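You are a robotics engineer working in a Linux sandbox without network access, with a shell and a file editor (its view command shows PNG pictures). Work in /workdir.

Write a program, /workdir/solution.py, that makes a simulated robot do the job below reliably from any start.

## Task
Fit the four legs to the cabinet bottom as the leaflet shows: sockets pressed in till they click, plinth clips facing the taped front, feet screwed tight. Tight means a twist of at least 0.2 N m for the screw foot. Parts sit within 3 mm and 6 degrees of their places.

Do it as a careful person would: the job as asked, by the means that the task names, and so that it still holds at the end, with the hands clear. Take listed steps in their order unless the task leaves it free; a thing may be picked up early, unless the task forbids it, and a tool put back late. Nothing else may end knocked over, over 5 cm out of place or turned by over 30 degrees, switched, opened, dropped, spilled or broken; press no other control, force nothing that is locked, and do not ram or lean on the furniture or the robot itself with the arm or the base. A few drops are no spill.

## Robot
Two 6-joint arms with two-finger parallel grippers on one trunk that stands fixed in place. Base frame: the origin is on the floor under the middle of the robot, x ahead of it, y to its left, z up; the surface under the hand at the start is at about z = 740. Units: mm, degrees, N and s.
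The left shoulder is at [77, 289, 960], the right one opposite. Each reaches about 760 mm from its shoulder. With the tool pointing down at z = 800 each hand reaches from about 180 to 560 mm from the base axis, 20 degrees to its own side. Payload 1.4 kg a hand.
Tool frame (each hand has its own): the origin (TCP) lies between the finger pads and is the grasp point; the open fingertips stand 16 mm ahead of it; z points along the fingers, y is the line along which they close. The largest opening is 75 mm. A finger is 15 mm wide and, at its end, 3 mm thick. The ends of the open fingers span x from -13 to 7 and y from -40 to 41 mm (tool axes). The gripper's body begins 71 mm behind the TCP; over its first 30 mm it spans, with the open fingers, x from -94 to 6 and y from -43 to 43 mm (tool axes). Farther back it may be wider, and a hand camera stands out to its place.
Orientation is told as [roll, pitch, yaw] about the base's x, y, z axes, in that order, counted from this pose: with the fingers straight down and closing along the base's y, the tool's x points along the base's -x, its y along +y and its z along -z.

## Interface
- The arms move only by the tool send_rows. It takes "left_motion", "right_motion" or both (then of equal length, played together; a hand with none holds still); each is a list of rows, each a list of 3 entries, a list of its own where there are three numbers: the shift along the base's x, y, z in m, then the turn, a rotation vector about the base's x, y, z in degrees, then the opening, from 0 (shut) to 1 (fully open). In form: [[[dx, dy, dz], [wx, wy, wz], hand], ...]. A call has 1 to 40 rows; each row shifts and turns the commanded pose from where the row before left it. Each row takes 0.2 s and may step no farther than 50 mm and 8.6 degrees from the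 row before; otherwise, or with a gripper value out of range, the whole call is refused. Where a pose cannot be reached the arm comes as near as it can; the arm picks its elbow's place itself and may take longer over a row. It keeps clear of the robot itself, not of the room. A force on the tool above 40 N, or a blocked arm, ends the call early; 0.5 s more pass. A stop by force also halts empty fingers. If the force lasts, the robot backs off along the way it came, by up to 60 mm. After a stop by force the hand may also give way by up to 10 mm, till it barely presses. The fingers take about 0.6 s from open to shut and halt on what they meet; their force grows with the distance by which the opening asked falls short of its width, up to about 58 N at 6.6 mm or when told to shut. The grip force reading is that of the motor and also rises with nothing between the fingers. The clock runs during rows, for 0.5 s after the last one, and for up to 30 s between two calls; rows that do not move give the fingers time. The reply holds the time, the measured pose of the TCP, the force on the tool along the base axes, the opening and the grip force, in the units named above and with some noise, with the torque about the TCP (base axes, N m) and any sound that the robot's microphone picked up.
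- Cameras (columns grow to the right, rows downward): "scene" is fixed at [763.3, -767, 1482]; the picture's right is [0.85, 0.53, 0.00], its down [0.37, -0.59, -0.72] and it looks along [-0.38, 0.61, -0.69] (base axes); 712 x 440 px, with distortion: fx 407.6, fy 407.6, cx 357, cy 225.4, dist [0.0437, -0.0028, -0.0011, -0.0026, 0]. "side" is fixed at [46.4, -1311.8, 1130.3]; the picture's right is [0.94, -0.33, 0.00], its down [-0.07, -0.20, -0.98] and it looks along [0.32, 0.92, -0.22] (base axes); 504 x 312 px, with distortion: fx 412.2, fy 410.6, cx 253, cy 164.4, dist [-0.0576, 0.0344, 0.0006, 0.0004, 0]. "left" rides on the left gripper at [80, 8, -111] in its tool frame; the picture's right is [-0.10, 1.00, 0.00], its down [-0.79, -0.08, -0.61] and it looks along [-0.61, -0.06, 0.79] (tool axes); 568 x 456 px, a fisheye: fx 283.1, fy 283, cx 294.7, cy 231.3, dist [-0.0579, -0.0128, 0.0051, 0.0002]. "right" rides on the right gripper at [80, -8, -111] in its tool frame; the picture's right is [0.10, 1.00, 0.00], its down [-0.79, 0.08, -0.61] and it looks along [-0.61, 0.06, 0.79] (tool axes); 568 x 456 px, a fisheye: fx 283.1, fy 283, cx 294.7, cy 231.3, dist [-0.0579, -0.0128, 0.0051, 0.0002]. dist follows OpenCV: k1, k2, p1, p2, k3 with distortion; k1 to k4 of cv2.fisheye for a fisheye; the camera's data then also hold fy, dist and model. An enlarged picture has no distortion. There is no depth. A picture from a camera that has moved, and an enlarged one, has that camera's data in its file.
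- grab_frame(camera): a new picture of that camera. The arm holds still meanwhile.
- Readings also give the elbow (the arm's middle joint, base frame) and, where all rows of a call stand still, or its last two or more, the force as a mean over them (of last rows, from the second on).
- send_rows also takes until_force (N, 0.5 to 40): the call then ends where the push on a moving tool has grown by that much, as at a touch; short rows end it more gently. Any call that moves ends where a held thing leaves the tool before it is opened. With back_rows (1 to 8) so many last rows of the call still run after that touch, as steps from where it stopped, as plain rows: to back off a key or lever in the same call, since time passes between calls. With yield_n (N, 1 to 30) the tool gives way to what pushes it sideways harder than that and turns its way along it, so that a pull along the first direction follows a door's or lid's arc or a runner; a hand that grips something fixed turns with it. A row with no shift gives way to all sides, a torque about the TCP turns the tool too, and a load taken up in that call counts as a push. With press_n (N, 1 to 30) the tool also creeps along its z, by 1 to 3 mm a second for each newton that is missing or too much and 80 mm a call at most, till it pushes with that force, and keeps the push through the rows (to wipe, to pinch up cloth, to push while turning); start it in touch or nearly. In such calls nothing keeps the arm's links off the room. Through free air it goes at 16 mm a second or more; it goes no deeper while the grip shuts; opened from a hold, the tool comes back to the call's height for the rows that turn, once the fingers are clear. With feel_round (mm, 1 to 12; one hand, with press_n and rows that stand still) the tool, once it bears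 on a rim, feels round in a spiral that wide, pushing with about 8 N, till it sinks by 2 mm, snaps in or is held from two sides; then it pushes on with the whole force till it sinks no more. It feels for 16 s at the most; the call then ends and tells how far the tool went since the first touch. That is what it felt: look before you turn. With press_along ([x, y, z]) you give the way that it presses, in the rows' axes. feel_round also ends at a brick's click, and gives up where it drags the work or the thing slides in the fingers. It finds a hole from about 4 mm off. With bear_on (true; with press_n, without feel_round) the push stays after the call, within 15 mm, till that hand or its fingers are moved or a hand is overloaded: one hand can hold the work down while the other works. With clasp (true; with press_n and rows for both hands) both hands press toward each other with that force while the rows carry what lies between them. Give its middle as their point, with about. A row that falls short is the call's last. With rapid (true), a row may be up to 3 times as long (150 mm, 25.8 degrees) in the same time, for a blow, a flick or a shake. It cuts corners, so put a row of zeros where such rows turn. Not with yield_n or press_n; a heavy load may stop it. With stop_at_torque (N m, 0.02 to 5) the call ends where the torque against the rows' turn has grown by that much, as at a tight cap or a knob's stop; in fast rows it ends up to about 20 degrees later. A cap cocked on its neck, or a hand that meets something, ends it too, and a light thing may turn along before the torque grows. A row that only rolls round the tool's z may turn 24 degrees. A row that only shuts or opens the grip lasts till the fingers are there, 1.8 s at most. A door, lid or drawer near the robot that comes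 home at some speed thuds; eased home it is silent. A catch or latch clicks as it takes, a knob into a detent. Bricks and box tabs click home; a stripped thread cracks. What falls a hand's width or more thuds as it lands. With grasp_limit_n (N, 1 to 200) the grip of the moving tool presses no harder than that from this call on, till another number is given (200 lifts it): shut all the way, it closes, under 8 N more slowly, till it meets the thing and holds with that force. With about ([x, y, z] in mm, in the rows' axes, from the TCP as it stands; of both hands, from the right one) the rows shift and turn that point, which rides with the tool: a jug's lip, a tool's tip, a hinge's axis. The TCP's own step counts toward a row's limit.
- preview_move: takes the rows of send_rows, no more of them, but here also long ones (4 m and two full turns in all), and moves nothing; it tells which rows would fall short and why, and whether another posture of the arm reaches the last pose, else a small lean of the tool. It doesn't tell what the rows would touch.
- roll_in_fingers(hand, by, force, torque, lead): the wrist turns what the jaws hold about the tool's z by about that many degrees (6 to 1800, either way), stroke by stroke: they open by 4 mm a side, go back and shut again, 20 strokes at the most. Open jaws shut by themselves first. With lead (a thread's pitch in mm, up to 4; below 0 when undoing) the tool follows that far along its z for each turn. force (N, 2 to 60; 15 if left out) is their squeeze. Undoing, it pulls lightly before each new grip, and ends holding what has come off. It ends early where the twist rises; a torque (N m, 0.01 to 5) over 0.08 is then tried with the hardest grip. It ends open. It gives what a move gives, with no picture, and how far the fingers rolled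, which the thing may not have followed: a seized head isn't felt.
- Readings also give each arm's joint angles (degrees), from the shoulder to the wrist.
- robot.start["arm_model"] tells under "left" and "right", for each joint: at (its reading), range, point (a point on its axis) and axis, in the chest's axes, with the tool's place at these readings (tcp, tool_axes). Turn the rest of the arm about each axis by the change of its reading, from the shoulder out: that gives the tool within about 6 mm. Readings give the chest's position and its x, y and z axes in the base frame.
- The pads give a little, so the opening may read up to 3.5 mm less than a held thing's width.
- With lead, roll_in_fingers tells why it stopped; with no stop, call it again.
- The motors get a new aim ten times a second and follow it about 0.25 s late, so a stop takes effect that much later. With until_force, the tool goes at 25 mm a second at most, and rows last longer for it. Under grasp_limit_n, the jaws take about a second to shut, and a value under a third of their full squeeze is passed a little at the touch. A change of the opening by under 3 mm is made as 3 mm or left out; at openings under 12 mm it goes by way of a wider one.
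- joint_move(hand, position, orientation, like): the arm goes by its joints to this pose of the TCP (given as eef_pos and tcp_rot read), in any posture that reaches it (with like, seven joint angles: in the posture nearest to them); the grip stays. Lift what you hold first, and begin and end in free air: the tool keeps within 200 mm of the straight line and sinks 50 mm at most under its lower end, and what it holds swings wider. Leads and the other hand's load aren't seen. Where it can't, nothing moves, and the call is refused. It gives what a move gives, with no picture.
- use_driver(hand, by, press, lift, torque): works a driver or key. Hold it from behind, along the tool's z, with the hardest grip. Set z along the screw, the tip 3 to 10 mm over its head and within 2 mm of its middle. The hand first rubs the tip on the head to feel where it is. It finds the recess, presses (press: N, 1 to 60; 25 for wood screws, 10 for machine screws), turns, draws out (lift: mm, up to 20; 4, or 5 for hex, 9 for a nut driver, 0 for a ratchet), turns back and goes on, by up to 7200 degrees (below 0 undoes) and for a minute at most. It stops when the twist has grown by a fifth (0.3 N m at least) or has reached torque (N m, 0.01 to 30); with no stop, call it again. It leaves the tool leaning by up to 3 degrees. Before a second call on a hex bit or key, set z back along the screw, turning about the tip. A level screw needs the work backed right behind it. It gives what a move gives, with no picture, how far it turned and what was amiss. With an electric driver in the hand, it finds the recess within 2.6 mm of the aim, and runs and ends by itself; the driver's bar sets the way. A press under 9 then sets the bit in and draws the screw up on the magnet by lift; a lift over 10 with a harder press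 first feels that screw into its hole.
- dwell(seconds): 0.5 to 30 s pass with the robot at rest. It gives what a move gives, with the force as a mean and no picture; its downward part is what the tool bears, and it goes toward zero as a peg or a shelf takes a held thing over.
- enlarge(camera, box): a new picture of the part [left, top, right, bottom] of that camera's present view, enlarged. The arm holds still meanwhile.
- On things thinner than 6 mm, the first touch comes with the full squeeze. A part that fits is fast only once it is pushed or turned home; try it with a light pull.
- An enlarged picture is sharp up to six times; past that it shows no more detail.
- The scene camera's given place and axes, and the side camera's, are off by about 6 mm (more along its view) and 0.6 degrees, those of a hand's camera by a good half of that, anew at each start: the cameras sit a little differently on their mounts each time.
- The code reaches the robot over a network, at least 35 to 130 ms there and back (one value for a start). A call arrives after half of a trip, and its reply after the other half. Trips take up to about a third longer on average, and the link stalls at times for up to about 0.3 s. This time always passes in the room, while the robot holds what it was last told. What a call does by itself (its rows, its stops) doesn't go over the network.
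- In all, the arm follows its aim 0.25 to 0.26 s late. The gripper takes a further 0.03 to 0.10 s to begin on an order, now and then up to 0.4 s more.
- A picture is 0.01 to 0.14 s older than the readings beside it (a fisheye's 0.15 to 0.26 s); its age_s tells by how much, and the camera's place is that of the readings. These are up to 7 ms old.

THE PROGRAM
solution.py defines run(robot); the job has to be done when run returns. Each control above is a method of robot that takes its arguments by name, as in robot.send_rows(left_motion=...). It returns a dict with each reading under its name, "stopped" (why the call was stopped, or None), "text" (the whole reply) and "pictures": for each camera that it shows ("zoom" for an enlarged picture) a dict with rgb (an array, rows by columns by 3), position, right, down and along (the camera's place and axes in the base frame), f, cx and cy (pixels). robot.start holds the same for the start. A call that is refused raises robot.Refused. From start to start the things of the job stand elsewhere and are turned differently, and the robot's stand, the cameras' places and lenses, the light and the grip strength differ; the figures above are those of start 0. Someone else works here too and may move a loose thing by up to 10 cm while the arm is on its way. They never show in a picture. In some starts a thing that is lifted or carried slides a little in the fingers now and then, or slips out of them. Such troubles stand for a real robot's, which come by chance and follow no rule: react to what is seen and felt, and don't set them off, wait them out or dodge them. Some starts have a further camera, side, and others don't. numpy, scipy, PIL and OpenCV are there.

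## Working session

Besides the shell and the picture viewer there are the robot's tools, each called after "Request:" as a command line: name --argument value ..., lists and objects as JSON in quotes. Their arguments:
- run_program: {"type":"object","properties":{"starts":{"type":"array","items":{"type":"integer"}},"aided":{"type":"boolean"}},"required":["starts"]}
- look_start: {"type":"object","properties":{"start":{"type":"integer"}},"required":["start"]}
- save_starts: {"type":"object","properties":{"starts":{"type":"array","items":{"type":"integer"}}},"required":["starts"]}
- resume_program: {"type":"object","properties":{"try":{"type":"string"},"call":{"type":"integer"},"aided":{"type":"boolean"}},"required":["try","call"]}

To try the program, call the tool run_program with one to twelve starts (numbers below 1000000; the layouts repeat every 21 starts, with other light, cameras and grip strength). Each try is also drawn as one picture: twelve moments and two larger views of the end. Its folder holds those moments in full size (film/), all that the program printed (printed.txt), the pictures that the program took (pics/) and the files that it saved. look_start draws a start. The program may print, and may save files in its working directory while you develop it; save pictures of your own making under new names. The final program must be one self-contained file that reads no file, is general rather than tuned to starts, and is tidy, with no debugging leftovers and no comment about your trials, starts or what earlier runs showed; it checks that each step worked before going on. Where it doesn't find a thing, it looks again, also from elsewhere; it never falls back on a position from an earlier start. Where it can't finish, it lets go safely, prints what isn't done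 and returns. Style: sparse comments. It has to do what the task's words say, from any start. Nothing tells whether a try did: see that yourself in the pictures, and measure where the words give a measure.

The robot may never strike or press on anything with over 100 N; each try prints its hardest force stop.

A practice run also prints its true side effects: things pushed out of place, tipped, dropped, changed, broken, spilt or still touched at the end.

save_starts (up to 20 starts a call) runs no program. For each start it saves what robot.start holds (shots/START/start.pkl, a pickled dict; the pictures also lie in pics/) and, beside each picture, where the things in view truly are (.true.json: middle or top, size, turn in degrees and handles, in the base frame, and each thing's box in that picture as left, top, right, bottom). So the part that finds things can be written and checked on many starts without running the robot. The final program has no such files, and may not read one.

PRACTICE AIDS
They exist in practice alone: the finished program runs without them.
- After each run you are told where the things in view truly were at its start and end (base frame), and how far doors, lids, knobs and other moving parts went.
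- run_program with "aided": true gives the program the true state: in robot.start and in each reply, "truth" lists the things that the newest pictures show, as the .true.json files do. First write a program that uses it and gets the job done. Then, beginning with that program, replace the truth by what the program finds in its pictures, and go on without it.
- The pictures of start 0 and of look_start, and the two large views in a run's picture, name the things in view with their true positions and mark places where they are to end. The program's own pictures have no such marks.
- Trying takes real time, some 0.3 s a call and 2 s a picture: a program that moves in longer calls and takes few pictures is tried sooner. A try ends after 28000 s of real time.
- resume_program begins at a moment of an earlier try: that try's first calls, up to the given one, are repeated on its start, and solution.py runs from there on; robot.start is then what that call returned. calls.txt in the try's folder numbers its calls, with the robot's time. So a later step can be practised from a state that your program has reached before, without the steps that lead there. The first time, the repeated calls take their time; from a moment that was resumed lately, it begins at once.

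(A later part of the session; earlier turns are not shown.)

```bash
cd /workdir && sed -n 1,330p src/g_job.py
```

```text
# ---------------------------------------------------------------- getting about and looking

# x, y toward the arm's own side, z, heading and tilt of the tool, for a panel at x = 480, y = 0
SIDE_VIEWS = [(430, 190, 930, 55, 15), (330, 320, 940, 0, 0), (420, 470, 930, -50, 15), (470, 400, 920, -15, 15),
              (480, 240, 920, 15, 15)]
MIDDLE_VIEWS = [(420, 190, 950, -55, 15), (320, 60, 950, -20, 0), (480, 90, 945, -30, 15)]
TALLEST = BOARD_Z + 100


class Scout:
    """Moves the arms through free air, and keeps what is known of the bench up to date."""

    def __init__(self, robot):
        self.link = Link(robot)
        self.arms = [Arm(self.link, name) for name in HANDS]
        self.bench = Bench()
        self.parked = set()
        self.leaflet_finder = None
        self.random = np.random.default_rng(0)

    def headroom(self, arm):
        """A function that tells how high the hand and its load are over everything, for a pose of the tool."""
        points = hand_points(max(arm.opening, arm.width()))
        if arm.load:
            points = np.r_[points, apply(arm.held(), arm.load.shape.corners[::3])]
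        relief = Relief(self.bench, self.bench.parts(), 15, floor=PANEL_Z + 10 if arm.load else TALLEST)
        return lambda M: relief.clearance(apply(M, points))

    def travel(self, arm, M, wait=2):
        """Goes straight up, across and straight down to M, with the other arm out of the way."""
        for other in self.arms:
            if other is not arm:
                self.park(other)
        self.parked.discard(arm)
        self.route(arm, M).send(wait)

    def park(self, arm):
        if arm not in self.parked:
            self.route(arm, tool_pose((270, arm.side * 470, 980), arm.side * 35 * DEG, 6 * DEG)).send()
            self.parked.add(arm)

    def route(self, arm, M):
        step = offset(arm.pose_at(arm.aim), M)
        if norm(step[:2]) < 8 and norm(step[3:]) < 8 * DEG:
            return arm.glide(M, 20)
        headroom = self.headroom(arm)

        def climb(q):
            start, path = arm.pose_at(q), [q]
            while headroom(arm.pose_at(path[-1])) < 14 and len(path) < 12:
                path.append(arm.joints_for(raised(start, 16 * len(path)))[0])
            return path

        up, down = climb(arm.aim), climb(arm.joints_for(M)[0])
        share = 0.5 - 0.5 * np.cos(np.linspace(0, np.pi, 25))[:, None]
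        arch = 2 * np.sqrt(share * (1 - share)) * np.eye(6)[1]
        paths = [up[-1] + share * (down[-1] - up[-1]) - arch * lift * DEG for lift in (0, 3, 6, 10, 16, 24)]
        across = max(paths, key=lambda path: min(12, *(headroom(arm.pose_at(q)) for q in path)))
        for path in (up, across, down[::-1]):
            if len(path) > 1:
                arm.sweep(path[1:])
        return arm

    def view_from(self, arm, M):
        """A whole picture from M, or from as near to it as is safe."""
        headroom = self.headroom(arm)
        for _ in range(30):
            if arm.joints_for(M)[1] > 5 and headroom(M) > 14:
                break
            M = frame(10 * unit((380, arm.side * 280, 980) - M[:3, 3])) @ M
        self.travel(arm, M, 3)
        return arm.look()

    def overview(self, arm, scatter=0):
        x, y = self.bench.panel.pose[:2, 3] if self.bench.panel else (440, 0)
        p = np.array([max(x, 400), y + arm.side * 90, 990]) + self.random.uniform(-scatter, scatter, 3) * (1, 1, 0.3)
        return self.view_from(arm, tool_pose(p, -arm.side * 30 * DEG, 15 * DEG))

    def calibrate(self, arm, scatter):
        """Learns the arm's errors by looking at the panel from many postures."""
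        bench = self.bench
        arm.errors, arm.sights, arm.gain = 0 * arm.errors, [], np.ones(3)
        view = self.overview(arm, scatter)
        view.balance(white_gain(view.raw[view.raw[..., 2] >= np.percentile(view.raw[..., 2], 92)]))
        pose = find_panel(view)
        if bench.panel is None:
            bench.panel = Body(PANEL, pose)
            self.leaflet_finder = LeafletFinder(bench.panel)
            bench.leaflet = self.leaflet_finder.nearest_pose()
        arm.find_fingers([view])
        view.pose = bench.panel.pose @ inv(pose) @ view.pose
        share, information = sight_panel(view, bench.panel, rough=True)
        if share < 0.7:
            raise Trouble('the panel does not show')
        top = apply(bench.panel.pose, np.stack(np.broadcast_arrays(np.arange(-80, 81, 20), np.c_[-100:101:20], 0), -1))
        uv, seen = view.project(top)
        seen[seen] = ~view.hidden(top[seen], ())
        arm.gain = white_gain(view.colours(uv, view.raw)[seen])
        arm.calibrate(view, information)
        first, headroom = [view], self.headroom(arm)
        for q in panel_poses(arm, bench.panel, 11, lambda M: headroom(M) > 10):
            self.travel(arm, arm.pose_at(q), 3)
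            view = arm.look()
            if len(first) < 4:
                first.append(view)
                if len(first) == 4:
                    arm.find_fingers(first)
            share, information = sight_panel(view, bench.panel)
            if share > 0.78:
                arm.calibrate(view, information)
                self.leaflet_finder.add(view)
        if len(arm.sights) < 8 or arm.misfit() > 1.5:
            raise Trouble('the views of the panel disagree')

    def prepare(self):
        for attempt in range(4):
            self.bench = Bench()
            try:
                for arm in self.arms:
                    self.calibrate(arm, 25 * attempt)
                    self.survey(arm.side)
                self.bench.leaflet = self.leaflet_finder.pose()
                if not self.follow_panel(self.arms[0]):
                    return
                print('The panel was moved during the calibration.')
            except Trouble as trouble:
                print(f'Calibration: {trouble}.')
        raise Trouble('the arms could not be calibrated')

    def follow_panel(self, arm):
        """Looks where the panel is, and moves what is on it along; tells whether it has gone far."""
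        bench = self.bench
        for attempt, viewer in enumerate([arm, *self.arms, *self.arms]):
            view = self.overview(viewer, 20 * attempt)
            for rough in (False, True):
                seen = Body(PANEL, find_panel(view, bench.panel.pose[:2, 3], 140) if rough else bench.panel.pose)
                fit([view], [seen], {seen: slack(12, 1, 0.2, 5)}, (), 25 if rough else 12, 2.5)
                pose = level(*seen.pose[:2, 3], PANEL_Z, yaw_of(seen.pose))
                on_it = [Body(part.shape, pose @ inv(bench.panel.pose) @ part.pose) for part in bench.on_panel()]
                fit([view], [seen], {seen: slack(5, 1, 0.2, 2)}, on_it, 4)
                if rate([view], seen, on_it)[0] > 0.65:
                    return bench.move_panel(level(*seen.pose[:2, 3], PANEL_Z, yaw_of(seen.pose))) > 5
        raise Trouble('the panel does not show')

    def survey(self, side, scatter=0):
        """Looks for loose parts on the left (1), in the middle (0) or on the right (-1)."""
        bench, views = self.bench, []
        x0, y0 = bench.panel.pose[:2, 3]
        for arm in self.arms:
            for x, y, z, heading, tilt in SIDE_VIEWS if side == arm.side else () if side else MIDDLE_VIEWS:
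                dx, dy, turned = self.random.uniform(-scatter, scatter, 3)
                arm.opening = FULL_OPENING
                place = (x + 0.7 * (x0 - 480) + dx, y0 + arm.side * y + dy, z)
                views.append(self.view_from(arm, tool_pose(place, (arm.side * heading + turned / 3) * DEG, tilt * DEG)))
                self.leaflet_finder.add(views[-1])
        near, far = sorted((y0 + side * 120, side * 640) if side else (y0 - 240, y0 + 240))
        for part in [part for part in bench.loose if near + 40 < part.middle()[1] < far - 40]:
            share = best_fit(nearest_views(views, part.middle()), part.kind, [part.pose], bench.bodies(part), 4)[0]
            if share < 0.45:
                bench.loose.remove(part)
        wanted = {kind: bench.missing(kind) for kind in KINDS}
        bench.loose += find_parts(views, (180, near), (800, far), wanted, bench.parts(), [bench.panel])

    def search(self, kind, pose):
        """Surveys the table, from this pose outward, till no part of the kind is missing."""
        sides = sorted((0, 1, -1), key=lambda side: abs(pose[1, 3] - self.bench.panel.pose[1, 3] - 380 * side))
        for scatter, side in itertools.product((15, 50, 80), sides):
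            self.survey(side, scatter)
            if not self.bench.missing(kind):
                return

    def sight_loose(self, arm, part, doubtful):
        """Corrects a loose part's pose from close by; a doubtful tube is also tried end for end."""
        view, others = arm.look(part.corners(), 25), self.bench.bodies(part)
        trials = []
        for pose in look_alikes(part.kind, part.pose)[:6 if doubtful else 3]:
            trial = Part(part.kind, pose)
            fit([view], [trial], {trial: slack(6, 2, 3, 10)}, others, 8)
            trials.append((*rate([view], trial, others), trial.pose))
        share, _, part.pose = max(trials, key=lambda trial: trial[1])
        if share < 0.45:
            self.bench.loose.remove(part)
            raise Lost('it is not where it was', part.pose)

    @staticmethod
    def sight_load(arm, view):
        """Corrects the load's pose in the hand; tells whether it has slid."""
        load, tool, before = arm.load, inv(arm.camera), arm.held()
        down, spin = -view.pose[2, :3], turn(EZ, 20 * DEG)
        poses = [load.pose, frame(7 * down) @ load.pose]
        poses += [tool @ turn(EY, angle * DEG) @ before for angle in (-12, 12)]
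        if load.kind is TUBE:
            poses += [load.pose @ spin, load.pose @ inv(spin)]
        lever, trials = load.pose[:3, 3] - tool[:3, 3], []
        modes = [np.r_[axis * spread, 0, 0, 0] for axis, spread in zip(tool[:3, :3].T, (2, 0.7, 2))]
        modes += [np.r_[np.cross(axis, lever), axis] * spread * DEG for axis, spread in zip(tool[:3, :3].T, (1, 4, 1))]
        modes.append(np.r_[0, 0, 0, load.pose[:3, 2]] * (0 if load.kind is SOCKET else 4 * DEG))
        for i, load.pose in enumerate(poses):
            fit([view], [load], {load: np.linalg.inv(np.transpose(modes) @ modes)}, reach=4)
            trials.append((rate([view], load)[1] * (1 if i else 1.06), load.pose))
        load.pose = max(trials, key=lambda trial: trial[0])[1]
        change = offset(before, arm.held())
        return norm(change[:3]) > 5 or norm(change[3:]) > 7 * DEG

    def sight_seat(self, arm, leg, seat):
        """Looks at the load and at what takes it; returns the seat as this arm finds it, or None."""
        bench, kind = self.bench, arm.load.kind
        if kind is SOCKET:
            known, prior, view = bench.panel, slack(3, 1, 0.2, 0.7), arm.look()
        else:
            known = bench.fitted[SOCKET if kind is TUBE else TUBE, leg]
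            prior = slack(3, 1, 0.3 if kind is TUBE else 1.0, 1.5)
            view = arm.look(np.r_[known.corners(), apply(arm.pose() @ arm.held(), arm.load.shape.corners)])
        if self.sight_load(arm, view):
            raise Trouble('it lies differently in the fingers')
        seen, others = Body(known.shape, known.pose), bench.parts(known)
        fit([view], [seen], {seen: prior}, others, 6)
        change = seen.pose @ inv(known.pose)
        entry = seat[:3, 3] + EZ * ENTRY[kind]
        shift = apply(change, entry) - entry
        if rate([view], seen, others)[0] > 0.35 and norm(shift) < 7:
            return nudge(seat, np.r_[shift, 0, 0, yaw_of(change) if kind in (SOCKET, TUBE) else 0])
        return None


# ---------------------------------------------------------------- the job

LOOK_HEIGHT = 20.0
# Heights over the seat: the one to go for, and the one that shows that the part has gone in so far.
STAGES = {SOCKET: [(3, 7.2)], TUBE: [(11, 18)], CLIP: [(60, 67), (42, 49)], FOOT: [(10, 17)]}
PITCH = 4.0 / (2 * np.pi)
TIGHT_TWIST = 0.5


class Job(Scout):
    def __init__(self, robot):
        super().__init__(robot)
        self.origin = None
        self.failed = []
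        self.stalls = 0

    def legs(self, kind):
        """The legs that take this kind, the far ones first."""
        return sorted(LEGS[:kind.count], key=lambda leg: -apply(self.bench.panel.pose, (*leg, 0))[0])

    def work(self):
        self.prepare()
        for kind in KINDS:
            if self.bench.missing(kind):
                self.search(kind, self.bench.whereabouts(kind))
            for leg in self.legs(kind):
                self.install(kind, leg)

    def install(self, kind, leg):
        """Goes on step by step, whatever happens on the way, till the part is seen to be home."""
        self.failed, self.stalls, lost, searches = [], 0, None, 0
        for _ in range(60):
            try:
                if self.arm.opening == 0 and not self.arm.load:
                    self.release()
                if lost is not None:
                    searches += 1
                    self.search(kind, lost)
                    lost = None
                if self.advance(kind, leg):
                    return
            except (Trouble, np.linalg.LinAlgError) as trouble:
                print(f'{kind.name} at {leg}: {trouble}.')
                lost = getattr(trouble, 'pose', lost)
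                if searches > 5:
                    break
        raise Trouble(f'the {kind.name} at {leg} could not be fitted')

    def advance(self, kind, leg):
        """Takes the step that is due; tells whether the part is home."""
        bench, part = self.bench, self.bench.fitted.get((kind, leg))
        if self.arm.load:
            try:
                self.deliver(leg)
            except Lost as slip:
                part = Part(kind, slip.pose)
                if bench.miss(part, leg)[0] > 40:
                    raise
                # It may have fallen onto its leg.
                bench.fitted[kind, leg] = Part(kind, bench.seat_of(part, leg))
        elif part is None:
            self.fetch(kind, leg)
        elif self.inspect(part, leg):
            return True
        elif kind is FOOT and self.has_entered(part, leg):
            self.tighten(part, leg)
        else:
            bench.loose.append(bench.fitted.pop((kind, leg)))
        return False

    def choose(self, parts, leg):
        """The best (part, arm, grasp); grasps like failed ones are shunned, and loose neighbours ignored if need be."""
        planner, here = Planner(self.arms, self.bench, parts[0].kind), self.arm.pose()

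        def extra(arm, tool):
            alike = sum(norm(M[:3, 3] - tool[:3, 3]) < 25 and norm(M[:3, :3] - tool[:3, :3]) < 0.4 for M in self.failed)
            return 4 * alike + (min(0.5, norm(here[:3, :3] - tool[:3, :3])) if arm is self.arm else 1)

        for crowded in (False, True):
            ways = [(cost + extra(arm, part.pose @ grasp.pose), part, arm, grasp) for part in parts for cost, arm, grasp
                    in planner.ways(part, leg, self.bench.fitted.values() if crowded else self.bench.parts(part))]
            if ways:
                return min(ways, key=lambda way: way[0])[1:]
        self.bench.loose.remove(parts[0])
        raise Lost('none can be reached', parts[0].pose)

    def hover(self, part, grasp):
        """The tool's pose over a grasp, with the fingertips clear of the part."""
        tips = apply(part.pose, grasp.points[:len(FINGER_POINTS)])[:, 2].min()
        return self.arm.within_reach(raised(part.pose @ grasp.pose, max(HOVER, part.corners()[:, 2].max() + 14 - tips)))

    def fetch(self, kind, leg):
        parts = [part for part in self.bench.loose if part.kind is kind]
        if not parts:
            raise Lost('none is in sight', self.bench.whereabouts(kind))
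        part, arm, grasp = self.choose([part for part in self.bench.on_panel() if part in parts] or parts, leg)
        for _ in range(4):
            self.arm, arm.opening = arm, grasp.opening
            self.travel(arm, self.hover(part, grasp))
            self.sight_loose(arm, part, bool(self.failed))
            part, arm, grasp = self.choose([part], leg)
            step = offset(self.arm.pose(), part.pose @ grasp.pose)
            if arm is self.arm and norm(step[:2]) < 30 and norm(step[3:]) < 20 * DEG:
```

```bash
cd /workdir && sed -n 330,600p src/g_job.py && cat src/trace.py
```

```text
            if arm is self.arm and norm(step[:2]) < 30 and norm(step[3:]) < 20 * DEG:
                break
        self.arm = arm
        self.take(part, grasp)
        self.bench.loose.remove(part)
        self.origin = arm.pose(), part.corners()[:, 2].min()
        if not (self.has_entered(part, leg) and self.push_home(leg, self.bench.seat_of(part, leg))):
            arm.glide(raised(part.pose @ grasp.pose, 30), 10).send()

    def reach_for(self, part, grasp):
        """Brings the open fingers down beside the part; tells whether they got there."""
        arm, M, above = self.arm, part.pose @ grasp.pose, self.hover(part, grasp)
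        arm.grasp, arm.opening = grasp, grasp.opening
        if norm(offset(arm.pose(), above) * (1, 1, 0, 100, 100, 100)) > 6:
            self.travel(arm, above, 1)
        arm.settle(above, within=1.5, tries=2)
        arm.glide(raised(M, 10), 10).glide(M, 5).send(free=False)
        return norm(offset(arm.pose(), M)[:3]) < 6

    def squeeze(self):
        arm = self.arm
        arm.grip(0).send(0, False)
        return -4.5 < arm.width() - arm.grasp.width < 1.5

    def take(self, part, grasp):
        arm = self.arm
        if not (self.reach_for(part, grasp) and self.squeeze()):
            self.failed.append(part.pose @ grasp.pose)
            self.release()
            raise Trouble('the grasp missed')
        held = inv(grasp.pose)
        held[::2, 3] = (inv(arm.pose()) @ part.pose)[::2, 3]
        arm.load = Part(part.kind, inv(arm.camera) @ held)

    def release(self):
        arm = self.arm
        arm.load = None
        arm.relax().queue([], 1).grip(arm.grasp.opening).glide(raised(arm.pose(), HOVER + 5)).send(2, False)

    def deliver(self, leg):
        arm, kind = self.arm, self.arm.load.kind
        goal = Planner(self.arms, self.bench, kind).destination(arm, arm.grasp.moved(inv(arm.held())), leg)
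        if goal is None or self.stalls > 6:
            self.put_back()
            raise Trouble('it has to be taken anew')
        pose, final = goal
        self.travel(arm, arm.carrying(raised(pose, LOOK_HEIGHT + (ENTRY[kind] if final else 5))))
        if final:
            self.insert(leg, pose)
        elif self.sight_load(arm, arm.look(apply(arm.pose() @ arm.held(), arm.load.shape.corners))):
            raise Trouble('it lies differently in the fingers')
        else:
            self.set_down(pose)

    def set_down(self, pose):
        arm, kind = self.arm, self.arm.load.kind
        arm.glide(arm.carrying(raised(pose, 7))).send()
        arm.settle(arm.carrying(raised(pose, 7)), arm.held()[:3, 3], within=2, tries=2)
        arm.glide(arm.carrying(raised(pose, -3)), 3).send(free=False)
        self.bench.loose.append(Part(kind, pose))
        self.release()

    def put_back(self):
        """Sets the load down where it was taken."""
        arm, (tool, ground) = self.arm, self.origin
        pose = tool @ arm.held()
        pose = raised(pose, ground - apply(pose, arm.load.shape.corners)[:, 2].min())
        self.failed.append(tool)
        self.stalls = 0
        self.travel(arm, arm.carrying(raised(pose, 30)))
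        self.set_down(pose)

    def height(self, seat):
        return (self.arm.pose() @ self.arm.held())[2, 3] - seat[2, 3]

    def insert(self, leg, seat):
        """Lines the load up by eye and fits it; each stall shifts the next try a little."""
        arm, kind, stalls = self.arm, self.arm.load.kind, self.stalls
        found = self.sight_seat(arm, leg, seat)
        if found is None and stalls % 2 == 0:
            self.stalls += not self.follow_panel(arm)
            raise Trouble('the seat does not show where it was')
        aside = 1.2 * np.sqrt(max(0, stalls - 1)) * np.array([np.cos(2.4 * stalls), np.sin(2.4 * stalls)])
        spin = (0, 0, 12, -12, 24, -24, 0)[stalls] * DEG if kind is TUBE else 0
        seat = nudge(seat if found is None else found, np.r_[aside, 0, 0, 0, spin])
        above = arm.carrying(raised(seat, ENTRY[kind] + 4))
        arm.glide(above, 6).send()
        arm.settle(above, arm.held()[:3, 3])
        if not (all(self.sink(seat, goal, limit) for goal, limit in STAGES[kind]) and self.push_home(leg, seat)):
            self.stalls += 1
            arm.relax().glide(arm.carrying(raised(seat, ENTRY[kind] + LOOK_HEIGHT)), 8).send(2)
            raise Trouble('it does not go in')

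    def sink(self, seat, goal, limit):
        """Lowers the load toward one height; if it stays over the other, pushes, and then stirs it about."""
        arm = self.arm
        tip, push = arm.held()[:3, 3], 9 if arm.load.kind is SOCKET else 5
        arm.glide(arm.carrying(raised(seat, goal)), 3).send(free=False)
        if self.height(seat) > limit:
            arm.bear((0, 0, -push), tip).send(free=False)
        if self.height(seat) > limit:
            for i in range(30):
                size, angle = 2 + i / 9, i * 36 * DEG
                arm.bear((size * np.cos(angle), size * np.sin(angle), -5), tip, 0.55 * np.sin(angle * 2 / 3), 1)
            arm.bear((0, 0, -push), tip).send(free=False)
        return self.height(seat) <= limit

    def push_home(self, leg, seat):
        """Takes a part that has entered to its seat and lets go; tells whether it had entered."""
        arm, kind = self.arm, self.arm.load.kind
        tip, part = arm.held()[:3, 3], Part(kind, seat)
        part.pose = self.bench.seat_of(part, leg)
        if kind is SOCKET:
            part.home = self.press_in(seat)
            if not part.home and self.height(seat) > 8:
                return False
        elif kind is FOOT:
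            start = arm.pose() @ arm.held()
            part.pose = raised(part.pose, self.height(seat))
            self.wind([arm.carrying(start @ turn(EZ, -FIRST_TWIST * i / 7)) for i in range(1, 8)], tip, 4).send(free=False)
        else:
            arm.glide(arm.carrying(raised(seat, -2)), 6).send(free=False, until_force=14)
            arm.bear((0, 0, -8 if kind is TUBE else -4), tip).send(free=False)
            part.home = self.height(seat) < 2.5
        self.bench.fitted[kind, leg] = part
        arm.grasp = arm.grasp.moved(inv(arm.held()))
        self.release()
        return True

    def press_in(self, seat):
        """Presses a socket harder and harder; tells whether it has clicked home."""
        arm, tip = self.arm, self.arm.held()[:3, 3]
        self.link.heard = ''
        for push in (15, 20, 24, 28, 32):
            stopped = arm.bear((0, 0, -push), tip).send(free=False)
            if 'snap' in self.link.heard or 'click' in self.link.heard:
                return True
            if stopped:
                break
        arm.relax().bear((0, 0, -3), tip).send(2, False)
        return self.height(seat) < 1

    def wind(self, poses, point, push, twist=0.0):
        """Queues these poses of the tool, with a downward push and a clockwise twist at this point of it."""
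        arm = self.arm
        path = [arm.chain.solve(arm.reading_for(M))[0] for M in poses]
        return arm.follow(path, (0, 0, -push), point, -twist)

    def sight_fitted(self, part, leg):
        """Corrects the pose of a part that should be on its leg."""
        arm, bench, kind = self.arm, self.bench, part.kind
        for again in (False, True):
            if again:
                self.follow_panel(arm)
                self.travel(arm, self.hover(part, arm.grasp))
            seen, others = Part(kind, part.pose), bench.bodies(part)
            view = arm.look(part.corners(), 30)
            fit([view], [seen], {seen: slack(2, 4, 1.5, 4)}, others, 7)
            share = rate([view], seen, others)[0]
            if share < 0.55:
                poses = [raised(bench.seat_of(part, leg), ENTRY[kind] * height) @ turn(EZ, spin * DEG)
                         for height in (0, 0.5, 1) for spin in range(0, 360, 45 if kind is CLIP else 360)]
                share, seen = best_fit([view], kind, [seen.pose] + poses, others, 10)
            if share > 0.45 and norm(seen.pose[:2, 3] - part.pose[:2, 3]) < (25 if again and share > 0.65 else 6):
                part.pose = seen.pose
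                return
        del bench.fitted[kind, leg]
        raise Lost('it is not on its leg', part.pose)

    def has_entered(self, part, leg):
        return (self.bench.miss(part, leg) < (7, STAGES[part.kind][-1][1] + 2, 9, 15)).all()

    def inspect(self, part, leg):
        """Tells whether a part is seen to be home, as it was felt to be."""
        self.sight_fitted(part, leg)
        part.home &= (abs(self.bench.miss(part, leg)) < (6, 3.5, 4.5, 3.5 if part.kind is CLIP else 30)).all()
        if part.home:
            part.pose = self.bench.seat_of(part, leg)
        return part.home

    def tighten(self, part, leg):
        """Screws a foot down stroke by stroke, slowly near the end, till it is tight."""
        seat = self.bench.seat_of(part, leg)
        self.arm, grasp, first, last = Planner(self.arms, self.bench, FOOT).stroke(seat, self.arm)
        arm, tip = self.arm, inv(grasp.pose)[:3, 3]
        arm.grasp, arm.opening = grasp, grasp.opening
        part.pose = frame(part.pose[:3, 3], seat[:3, :3]) @ turn(EZ, first)
        self.travel(arm, self.hover(part, grasp))
        self.sight_fitted(part, leg)
        x, y, z = part.pose[:3, 3]
        yaw, left = first, (z - seat[2, 3]) / PITCH

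        def at(angle, to_go):
            return frame((x, y, seat[2, 3] + PITCH * max(0, to_go)), seat[:3, :3]) @ turn(EZ, angle) @ grasp.pose

        def turned(meant):
            return meant / 2 + wrap(yaw - meant / 2 - yaw_of(inv(seat) @ arm.pose() @ inv(grasp.pose)))

        part.pose = at(yaw, left) @ inv(grasp.pose)
        there, creeping = self.reach_for(part, grasp), 0
        for _ in range(120):
            if not there or arm.opening and not self.squeeze() or left < -3 * np.pi:
                self.release()
                raise Trouble('the foot does not turn with the fingers')
            yaw -= turned(0)
            if creeping:
                axis = arm.pose() @ frame(tip)
                self.wind([nudge(axis, np.r_[np.zeros(5), -0.5 * DEG]) @ frame(-tip)], tip, 3, TIGHT_TWIST).send(2, False)
                gone = turned(0)
                part.home = gone < 0.4 * DEG and arm.twist() > 0.7 * TIGHT_TWIST
                creeping = creeping - 1 if arm.twist() < 0.4 * TIGHT_TWIST else 3
            else:
                near = left < 210 * DEG
                span, pace = (yaw - last, 3 * DEG) if near else (min(yaw - last, left - 190 * DEG), 8 * DEG)
                self.wind([at(yaw - step, left - step) for step in np.r_[pace / 2:span:pace, span]], tip, 3)
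                creeping = 3 * arm.send(free=False, stop_at_torque=0.15 if near else 0.3)
                gone = turned(span)
            yaw, left = yaw - gone, left - gone
            part.pose = at(yaw, left) @ inv(grasp.pose)
            if part.home:
                break
            if yaw < last + 2 * DEG:
                back = np.linspace(yaw, first, int((first - yaw) / (8.2 * DEG)) + 2)[1:]
                arm.relax().grip(grasp.width + 12)
                self.wind([at(angle, left) for angle in back], tip, 0).queue([], 2)
                yaw = first
        self.release()

    def clear_away(self):
        if self.arm.load:
            self.put_back()
        elif self.arm.opening == 0:
            self.release()
        for arm in self.arms:
            self.park(arm)

    def report(self):
        done = [key for key, part in self.bench.fitted.items() if part.home]
        undone = [f'{kind.name} at {leg}' for kind in KINDS for leg in LEGS[:kind.count] if (kind, leg) not in done]
        print('Not done: ' + ', '.join(undone) if undone else 'All four legs are fitted.')


def run(robot):
    job = Job(robot)
    for stage in (job.work, job.clear_away):
        try:
            stage()
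        except (Trouble, np.linalg.LinAlgError) as trouble:
            print(f'Giving up: {trouble}.')
    job.report()

import pickle, time, os, traceback, builtins
np.set_printoptions(precision=1, suppress=True, linewidth=200)
T = dict(calls=0, t=0.0, share=0.0, view=None, job=None, truth={}, log=[], t0=time.time(), n=0, stop=None)
OUT = globals().get('OUT', '.')
_f = open(OUT + '/dev.txt', 'w')
def say(*a): builtins.print('%4d %4.0f' % (T['calls'], T['t']), *a, file=_f, flush=True)
def print(*a): builtins.print(*a); say('>>>', *a)
def show(d): return np.round(np.r_[d[:3], d[3:] / DEG], 1)
def where(M): return '(%.1f %.1f %.1f y%.1f l%.1f)' % (*M[:3, 3], yaw_of(M) / DEG, lean_of(M) / DEG)
def hand(arm, M): return '%s(%.0f %.0f %.0f h%.0f t%.0f r%.0f room%.0f)' % (arm.name[0], *M[:3, 3], np.arctan2(-M[0, 1], M[1, 1]) / DEG, np.arctan2(-M[2, 0], -M[2, 2]) / DEG, np.arcsin(M[2, 1]) / DEG, arm.joints_for(M)[1])
def forces(arm): r = arm.link.reply; return 'F%s T%.2f w%.1f' % (np.array(r[arm.name + '_ft_force']), r[arm.name + '_ft_torque'][2], arm.width())
def snap(tag, bodies, others=(), view=None):
    view = view or T['view']; scale = 1.4 if view.model == 'fisheye' else 1
    im = cv2.resize((255 * (view.raw[:, :, ::-1] / 255.) ** 0.7).astype(np.uint8), None, fx=scale, fy=scale, interpolation=cv2.INTER_CUBIC)
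    for b in bodies:
        e = Edges(view, b, [o for o in list(bodies) + list(others) if o not in view.riders], 1)
        for u, o in zip(e.uv, e.outer) if e.count else ():
            x, y = np.rint((u + .5) * scale - .5).astype(int); im[max(y, 0):y + 2, max(x, 0):x + 2] = (0, 255, 0) if o else (255, 0, 255)
    cv2.putText(im, '%d %s' % (T['calls'], tag), (5, 20), 0, .7, (0, 0, 255), 2)
    cv2.imwrite(OUT + '/s%04d_%s.jpg' % (T['calls'], tag), im, [cv2.IMWRITE_JPEG_QUALITY, 85])
def truly(p):
    near = [t for t in T['truth'] if p.kind.name in t['name']]
    if not near: return ''
    t = min(near, key=lambda t: norm(np.array(t['centre']) - p.middle()))
    return 'TRUE d%s y%s t%s' % (np.array(t['centre']) - p.middle(), t['yaw'], t['tilt'])
def hook(owner, name, before=None, after=None):
    raw = owner.__dict__[name]; static = isinstance(raw, staticmethod); f = raw.__func__ if static else raw
    def g(*a, **k):
        s = before(*a, **k) if before else None; r = None
        try:
            r = f(*a, **k); return r
        finally:
            try:
                if after: after(s, r, *a, **k)
            except Exception: say('TRACE', name, traceback.format_exc(limit=-1))
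    setattr(owner, name, staticmethod(g) if static else g)
def _called(s, r, self, name, **k):
    T['calls'] += 1; r = r or {}; T['t'] = r.get('t', T['t'])
    if r.get('truth'): T['truth'] = r['truth'] if isinstance(r['truth'], list) else r['truth'].get('things', [])
    if r.get('stopped') or r.get('heard'): say('   !', r.get('stopped') and r['stopped'][:90], r.get('heard') or '')
    T['log'].append((T['calls'], name, k, {a: b for a, b in r.items() if a not in ('pictures', 'text')}))
def _calling(self, name, **k):
    if T.get('since') and T['t'] - T['since'] > T.get('patience', 420): T['since'] = None; print('OUT OF PATIENCE'); raise Enough
hook(Link, 'call', _calling, _called)
def _looked(s, r, self, *a):
    T['view'] = r
    if T['job'].bench.loose or T['job'].bench.fitted:
        with open(OUT + '/views.pkl', 'ab') as f: pickle.dump(dict(call=T['calls'], arm=self.name, pose=r.pose, gain=self.gain, camera=self.camera, width=self.width(), load=self.load and (self.load.kind.name, self.load.pose), bench=benchdata(T['job'].bench), png=cv2.imencode('.png', r.raw)[1], cam=(r.focal, r.centre, r.model, r.dist)), f)
hook(Arm, 'look', None, _looked)
_rate, _fit = rate, fit
def rate(views, body, others=()):
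    r = _rate(views, body, others); T['share'], T['rated'] = r[0], body; return r
def share(b, others=()): return '%.2f' % _rate([T['view']], b, others)[0]
def benchdata(B): return dict(panel=B.panel.pose, leaflet=B.leaflet, loose=[(p.kind.name, p.pose) for p in B.loose], fitted=[(k.name, l, p.pose, p.home) for (k, l), p in B.fitted.items()])
def keep(job):
    pickle.dump(dict(bench=benchdata(job.bench), start={k: v for k, v in T['start'].items()}, parked=[a.name for a in job.parked], arm=job.arm.name,
        arms={a.name: {k: getattr(a, k) for k in ('errors', 'gain', 'camera', 'sights', 'q', 'aim', 'command', 'lag', 'heading', 'play', 'opening')} for a in job.arms}), open(OUT + '/state%04d.pkl' % T['calls'], 'wb'))
    pickle.dump(T['log'], open(OUT + '/log.pkl', 'wb'))
class Enough(BaseException): pass
def _install(self, kind, leg):
    say('==', kind.name, leg, 'real %.0f' % (time.time() - T['t0'])); keep(self); T['n'] += 1; T['since'] = T['t']
    if T['stop'] and T['stop'](kind, leg): raise Enough
hook(Job, 'install', _install)
hook(Scout, 'calibrate', None, lambda s, r, self, arm, sc: say('calibrated', arm.name, len(arm.sights), arm.sights and '%.2f' % arm.misfit(), self.bench.panel and where(self.bench.panel.pose)))
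hook(Scout, 'survey', None, lambda s, r, self, *a: say('survey', a, ' '.join('%s(%.0f %.0f l%.0f)' % (p.kind.name[0], *p.middle()[:2], lean_of(p.pose) / DEG) for p in self.bench.loose)))
hook(Scout, 'follow_panel', lambda self, arm: self.bench.panel.pose, lambda s, r, self, arm: (say('panel', show(offset(s, self.bench.panel.pose)), '%.2f' % T['share']), snap('panel', self.bench.bodies())))
hook(Job, 'choose', lambda *a: time.process_time(), lambda s, r, self, *a: r and say(' choose', where(r[0].pose), hand(r[1], r[0].pose @ r[2].pose), 'w%.0f' % r[2].width, 'cpu %.1f' % (time.process_time() - s)))
hook(Scout, 'sight_loose', lambda self, arm, p, d: p.pose, lambda s, r, self, arm, p, d: (say(' loose', show(offset(s, p.pose)), share(p, self.bench.bodies(p)), truly(p)), snap('loose', [p], self.bench.bodies(p))))
hook(Job, 'reach_for', None, lambda s, r, self, p, g: say(' reach', r, show(offset(p.pose @ g.pose, self.arm.pose()))))
hook(Job, 'squeeze', None, lambda s, r, self: say(' squeeze', r, forces(self.arm)))
hook(Scout, 'sight_load', lambda arm, v: arm.held(), lambda s, r, arm, v: (say(' load', r, show(offset(s, arm.held())), share(arm.load), truly(Part(arm.load.kind, arm.pose() @ arm.held()))), snap('load', [arm.load])))
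hook(Scout, 'sight_seat', None, lambda s, r, self, arm, leg, seat: T['rated'] is not arm.load and (say(' seat', r is not None and show(offset(seat, r)), '%.2f' % T['share'], show(offset(self.bench.panel.pose if arm.load.kind is SOCKET else self.bench.fitted[SOCKET if arm.load.kind is TUBE else TUBE, leg].pose, T['rated'].pose))), snap('load', [arm.load, T['rated']], [b for b in self.bench.parts() if norm(b.pose[:3, 3] - T['rated'].pose[:3, 3]) > 8])))
hook(Planner, 'destination', lambda *a: time.process_time(), lambda s, r, self, arm, g, leg: say(' dest', r and (r[1], where(r[0]), hand(arm, r[0] @ g.pose)), 'cpu %.1f' % (time.process_time() - s)))
hook(Planner, 'stroke', None, lambda s, r, self, seat, a: r and say(' stroke', hand(r[0], seat @ turn(EZ, r[2]) @ r[1].pose), 'span %.0f' % ((r[2] - r[3]) / DEG)))
def _rel(job, seat): return show(offset(seat, job.arm.pose() @ job.arm.held()))
hook(Job, 'sink', lambda self, seat, *a: (T['calls'], _rel(self, seat)), lambda s, r, self, seat, *a: say(' sink', r, s[1], '->', self.arm.load and _rel(self, seat), 'calls', T['calls'] - s[0], forces(self.arm)))
hook(Job, 'press_in', None, lambda s, r, self, seat: say(' press', r, _rel(self, seat), forces(self.arm)))
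def _release(self):
    a = self.arm; say(' release', a.load and where(inv(self.bench.panel.pose) @ a.pose() @ a.held()), forces(a))
hook(Job, 'release', _release)
hook(Job, 'sight_fitted', None, lambda s, r, self, p, leg: (say(' fitted', show(offset(self.bench.seat_of(p, leg), p.pose)), share(p, self.bench.bodies(p)), truly(p)), snap('fitted', [p], self.bench.bodies(p))))
def _tighten(self, *a): T['turning'] = True
hook(Job, 'tighten', _tighten, lambda s, r, self, p, leg: (T.pop('turning'), say(' tight', p.home, '%.1f' % (p.pose[2, 3] - PANEL_Z - 82))))
hook(Arm, 'send', lambda self, *a, **k: (self.pose(), len(self.rows)), lambda s, r, self, *a, **k: T.get('turning') and self.opening == 0 and s[1] != 2 and say('   turn', s[1], show(offset(s[0], self.pose()))[[2, 5]], forces(self)))
def restore(robot, path):
    D = pickle.load(open(path, 'rb')); K = {k.name: k for k in KINDS}; B = D['bench']
    class F: start = D['start']
    job = Job(F); job.link.robot, job.link.reply = robot, robot.start; T['start'] = D['start']; T['calls'] = int(path[-8:-4])
    for a in job.arms:
        for k, v in D['arms'][a.name].items(): setattr(a, k, v)
        if a.name in D['parked']: job.parked.add(a)
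        if a.name == D['arm']: job.arm = a
    job.bench.panel, job.bench.leaflet, job.bench.loose = Body(PANEL, B['panel']), B['leaflet'], [Part(K[k], M) for k, M in B['loose']]
    for k, l, M, home in B['fitted']: p = job.bench.fitted[K[k], l] = Part(K[k], M); p.home = home
    job.leaflet_finder = LeafletFinder(job.bench.panel); job.prepare = lambda: None
    done = {key for key, p in job.bench.fitted.items() if p.home}; legs = job.legs; job.legs = lambda kind: [l for l in legs(kind) if (kind, l) not in done]
    return job
def traced(robot, state=None, stop=None):
    T['start'] = robot.start; T['stop'] = stop
    job = T['job'] = restore(robot, state) if state else Job(robot)
    for stage in (job.work, job.clear_away):
        try: stage()
        except (Trouble, np.linalg.LinAlgError) as trouble: print(f'Giving up: {trouble}.')
        except Enough: pass
        except Exception: print(traceback.format_exc(limit=-4))
    job.report(); keep(job); say('END real %.0f' % (time.time() - T['t0']))
```

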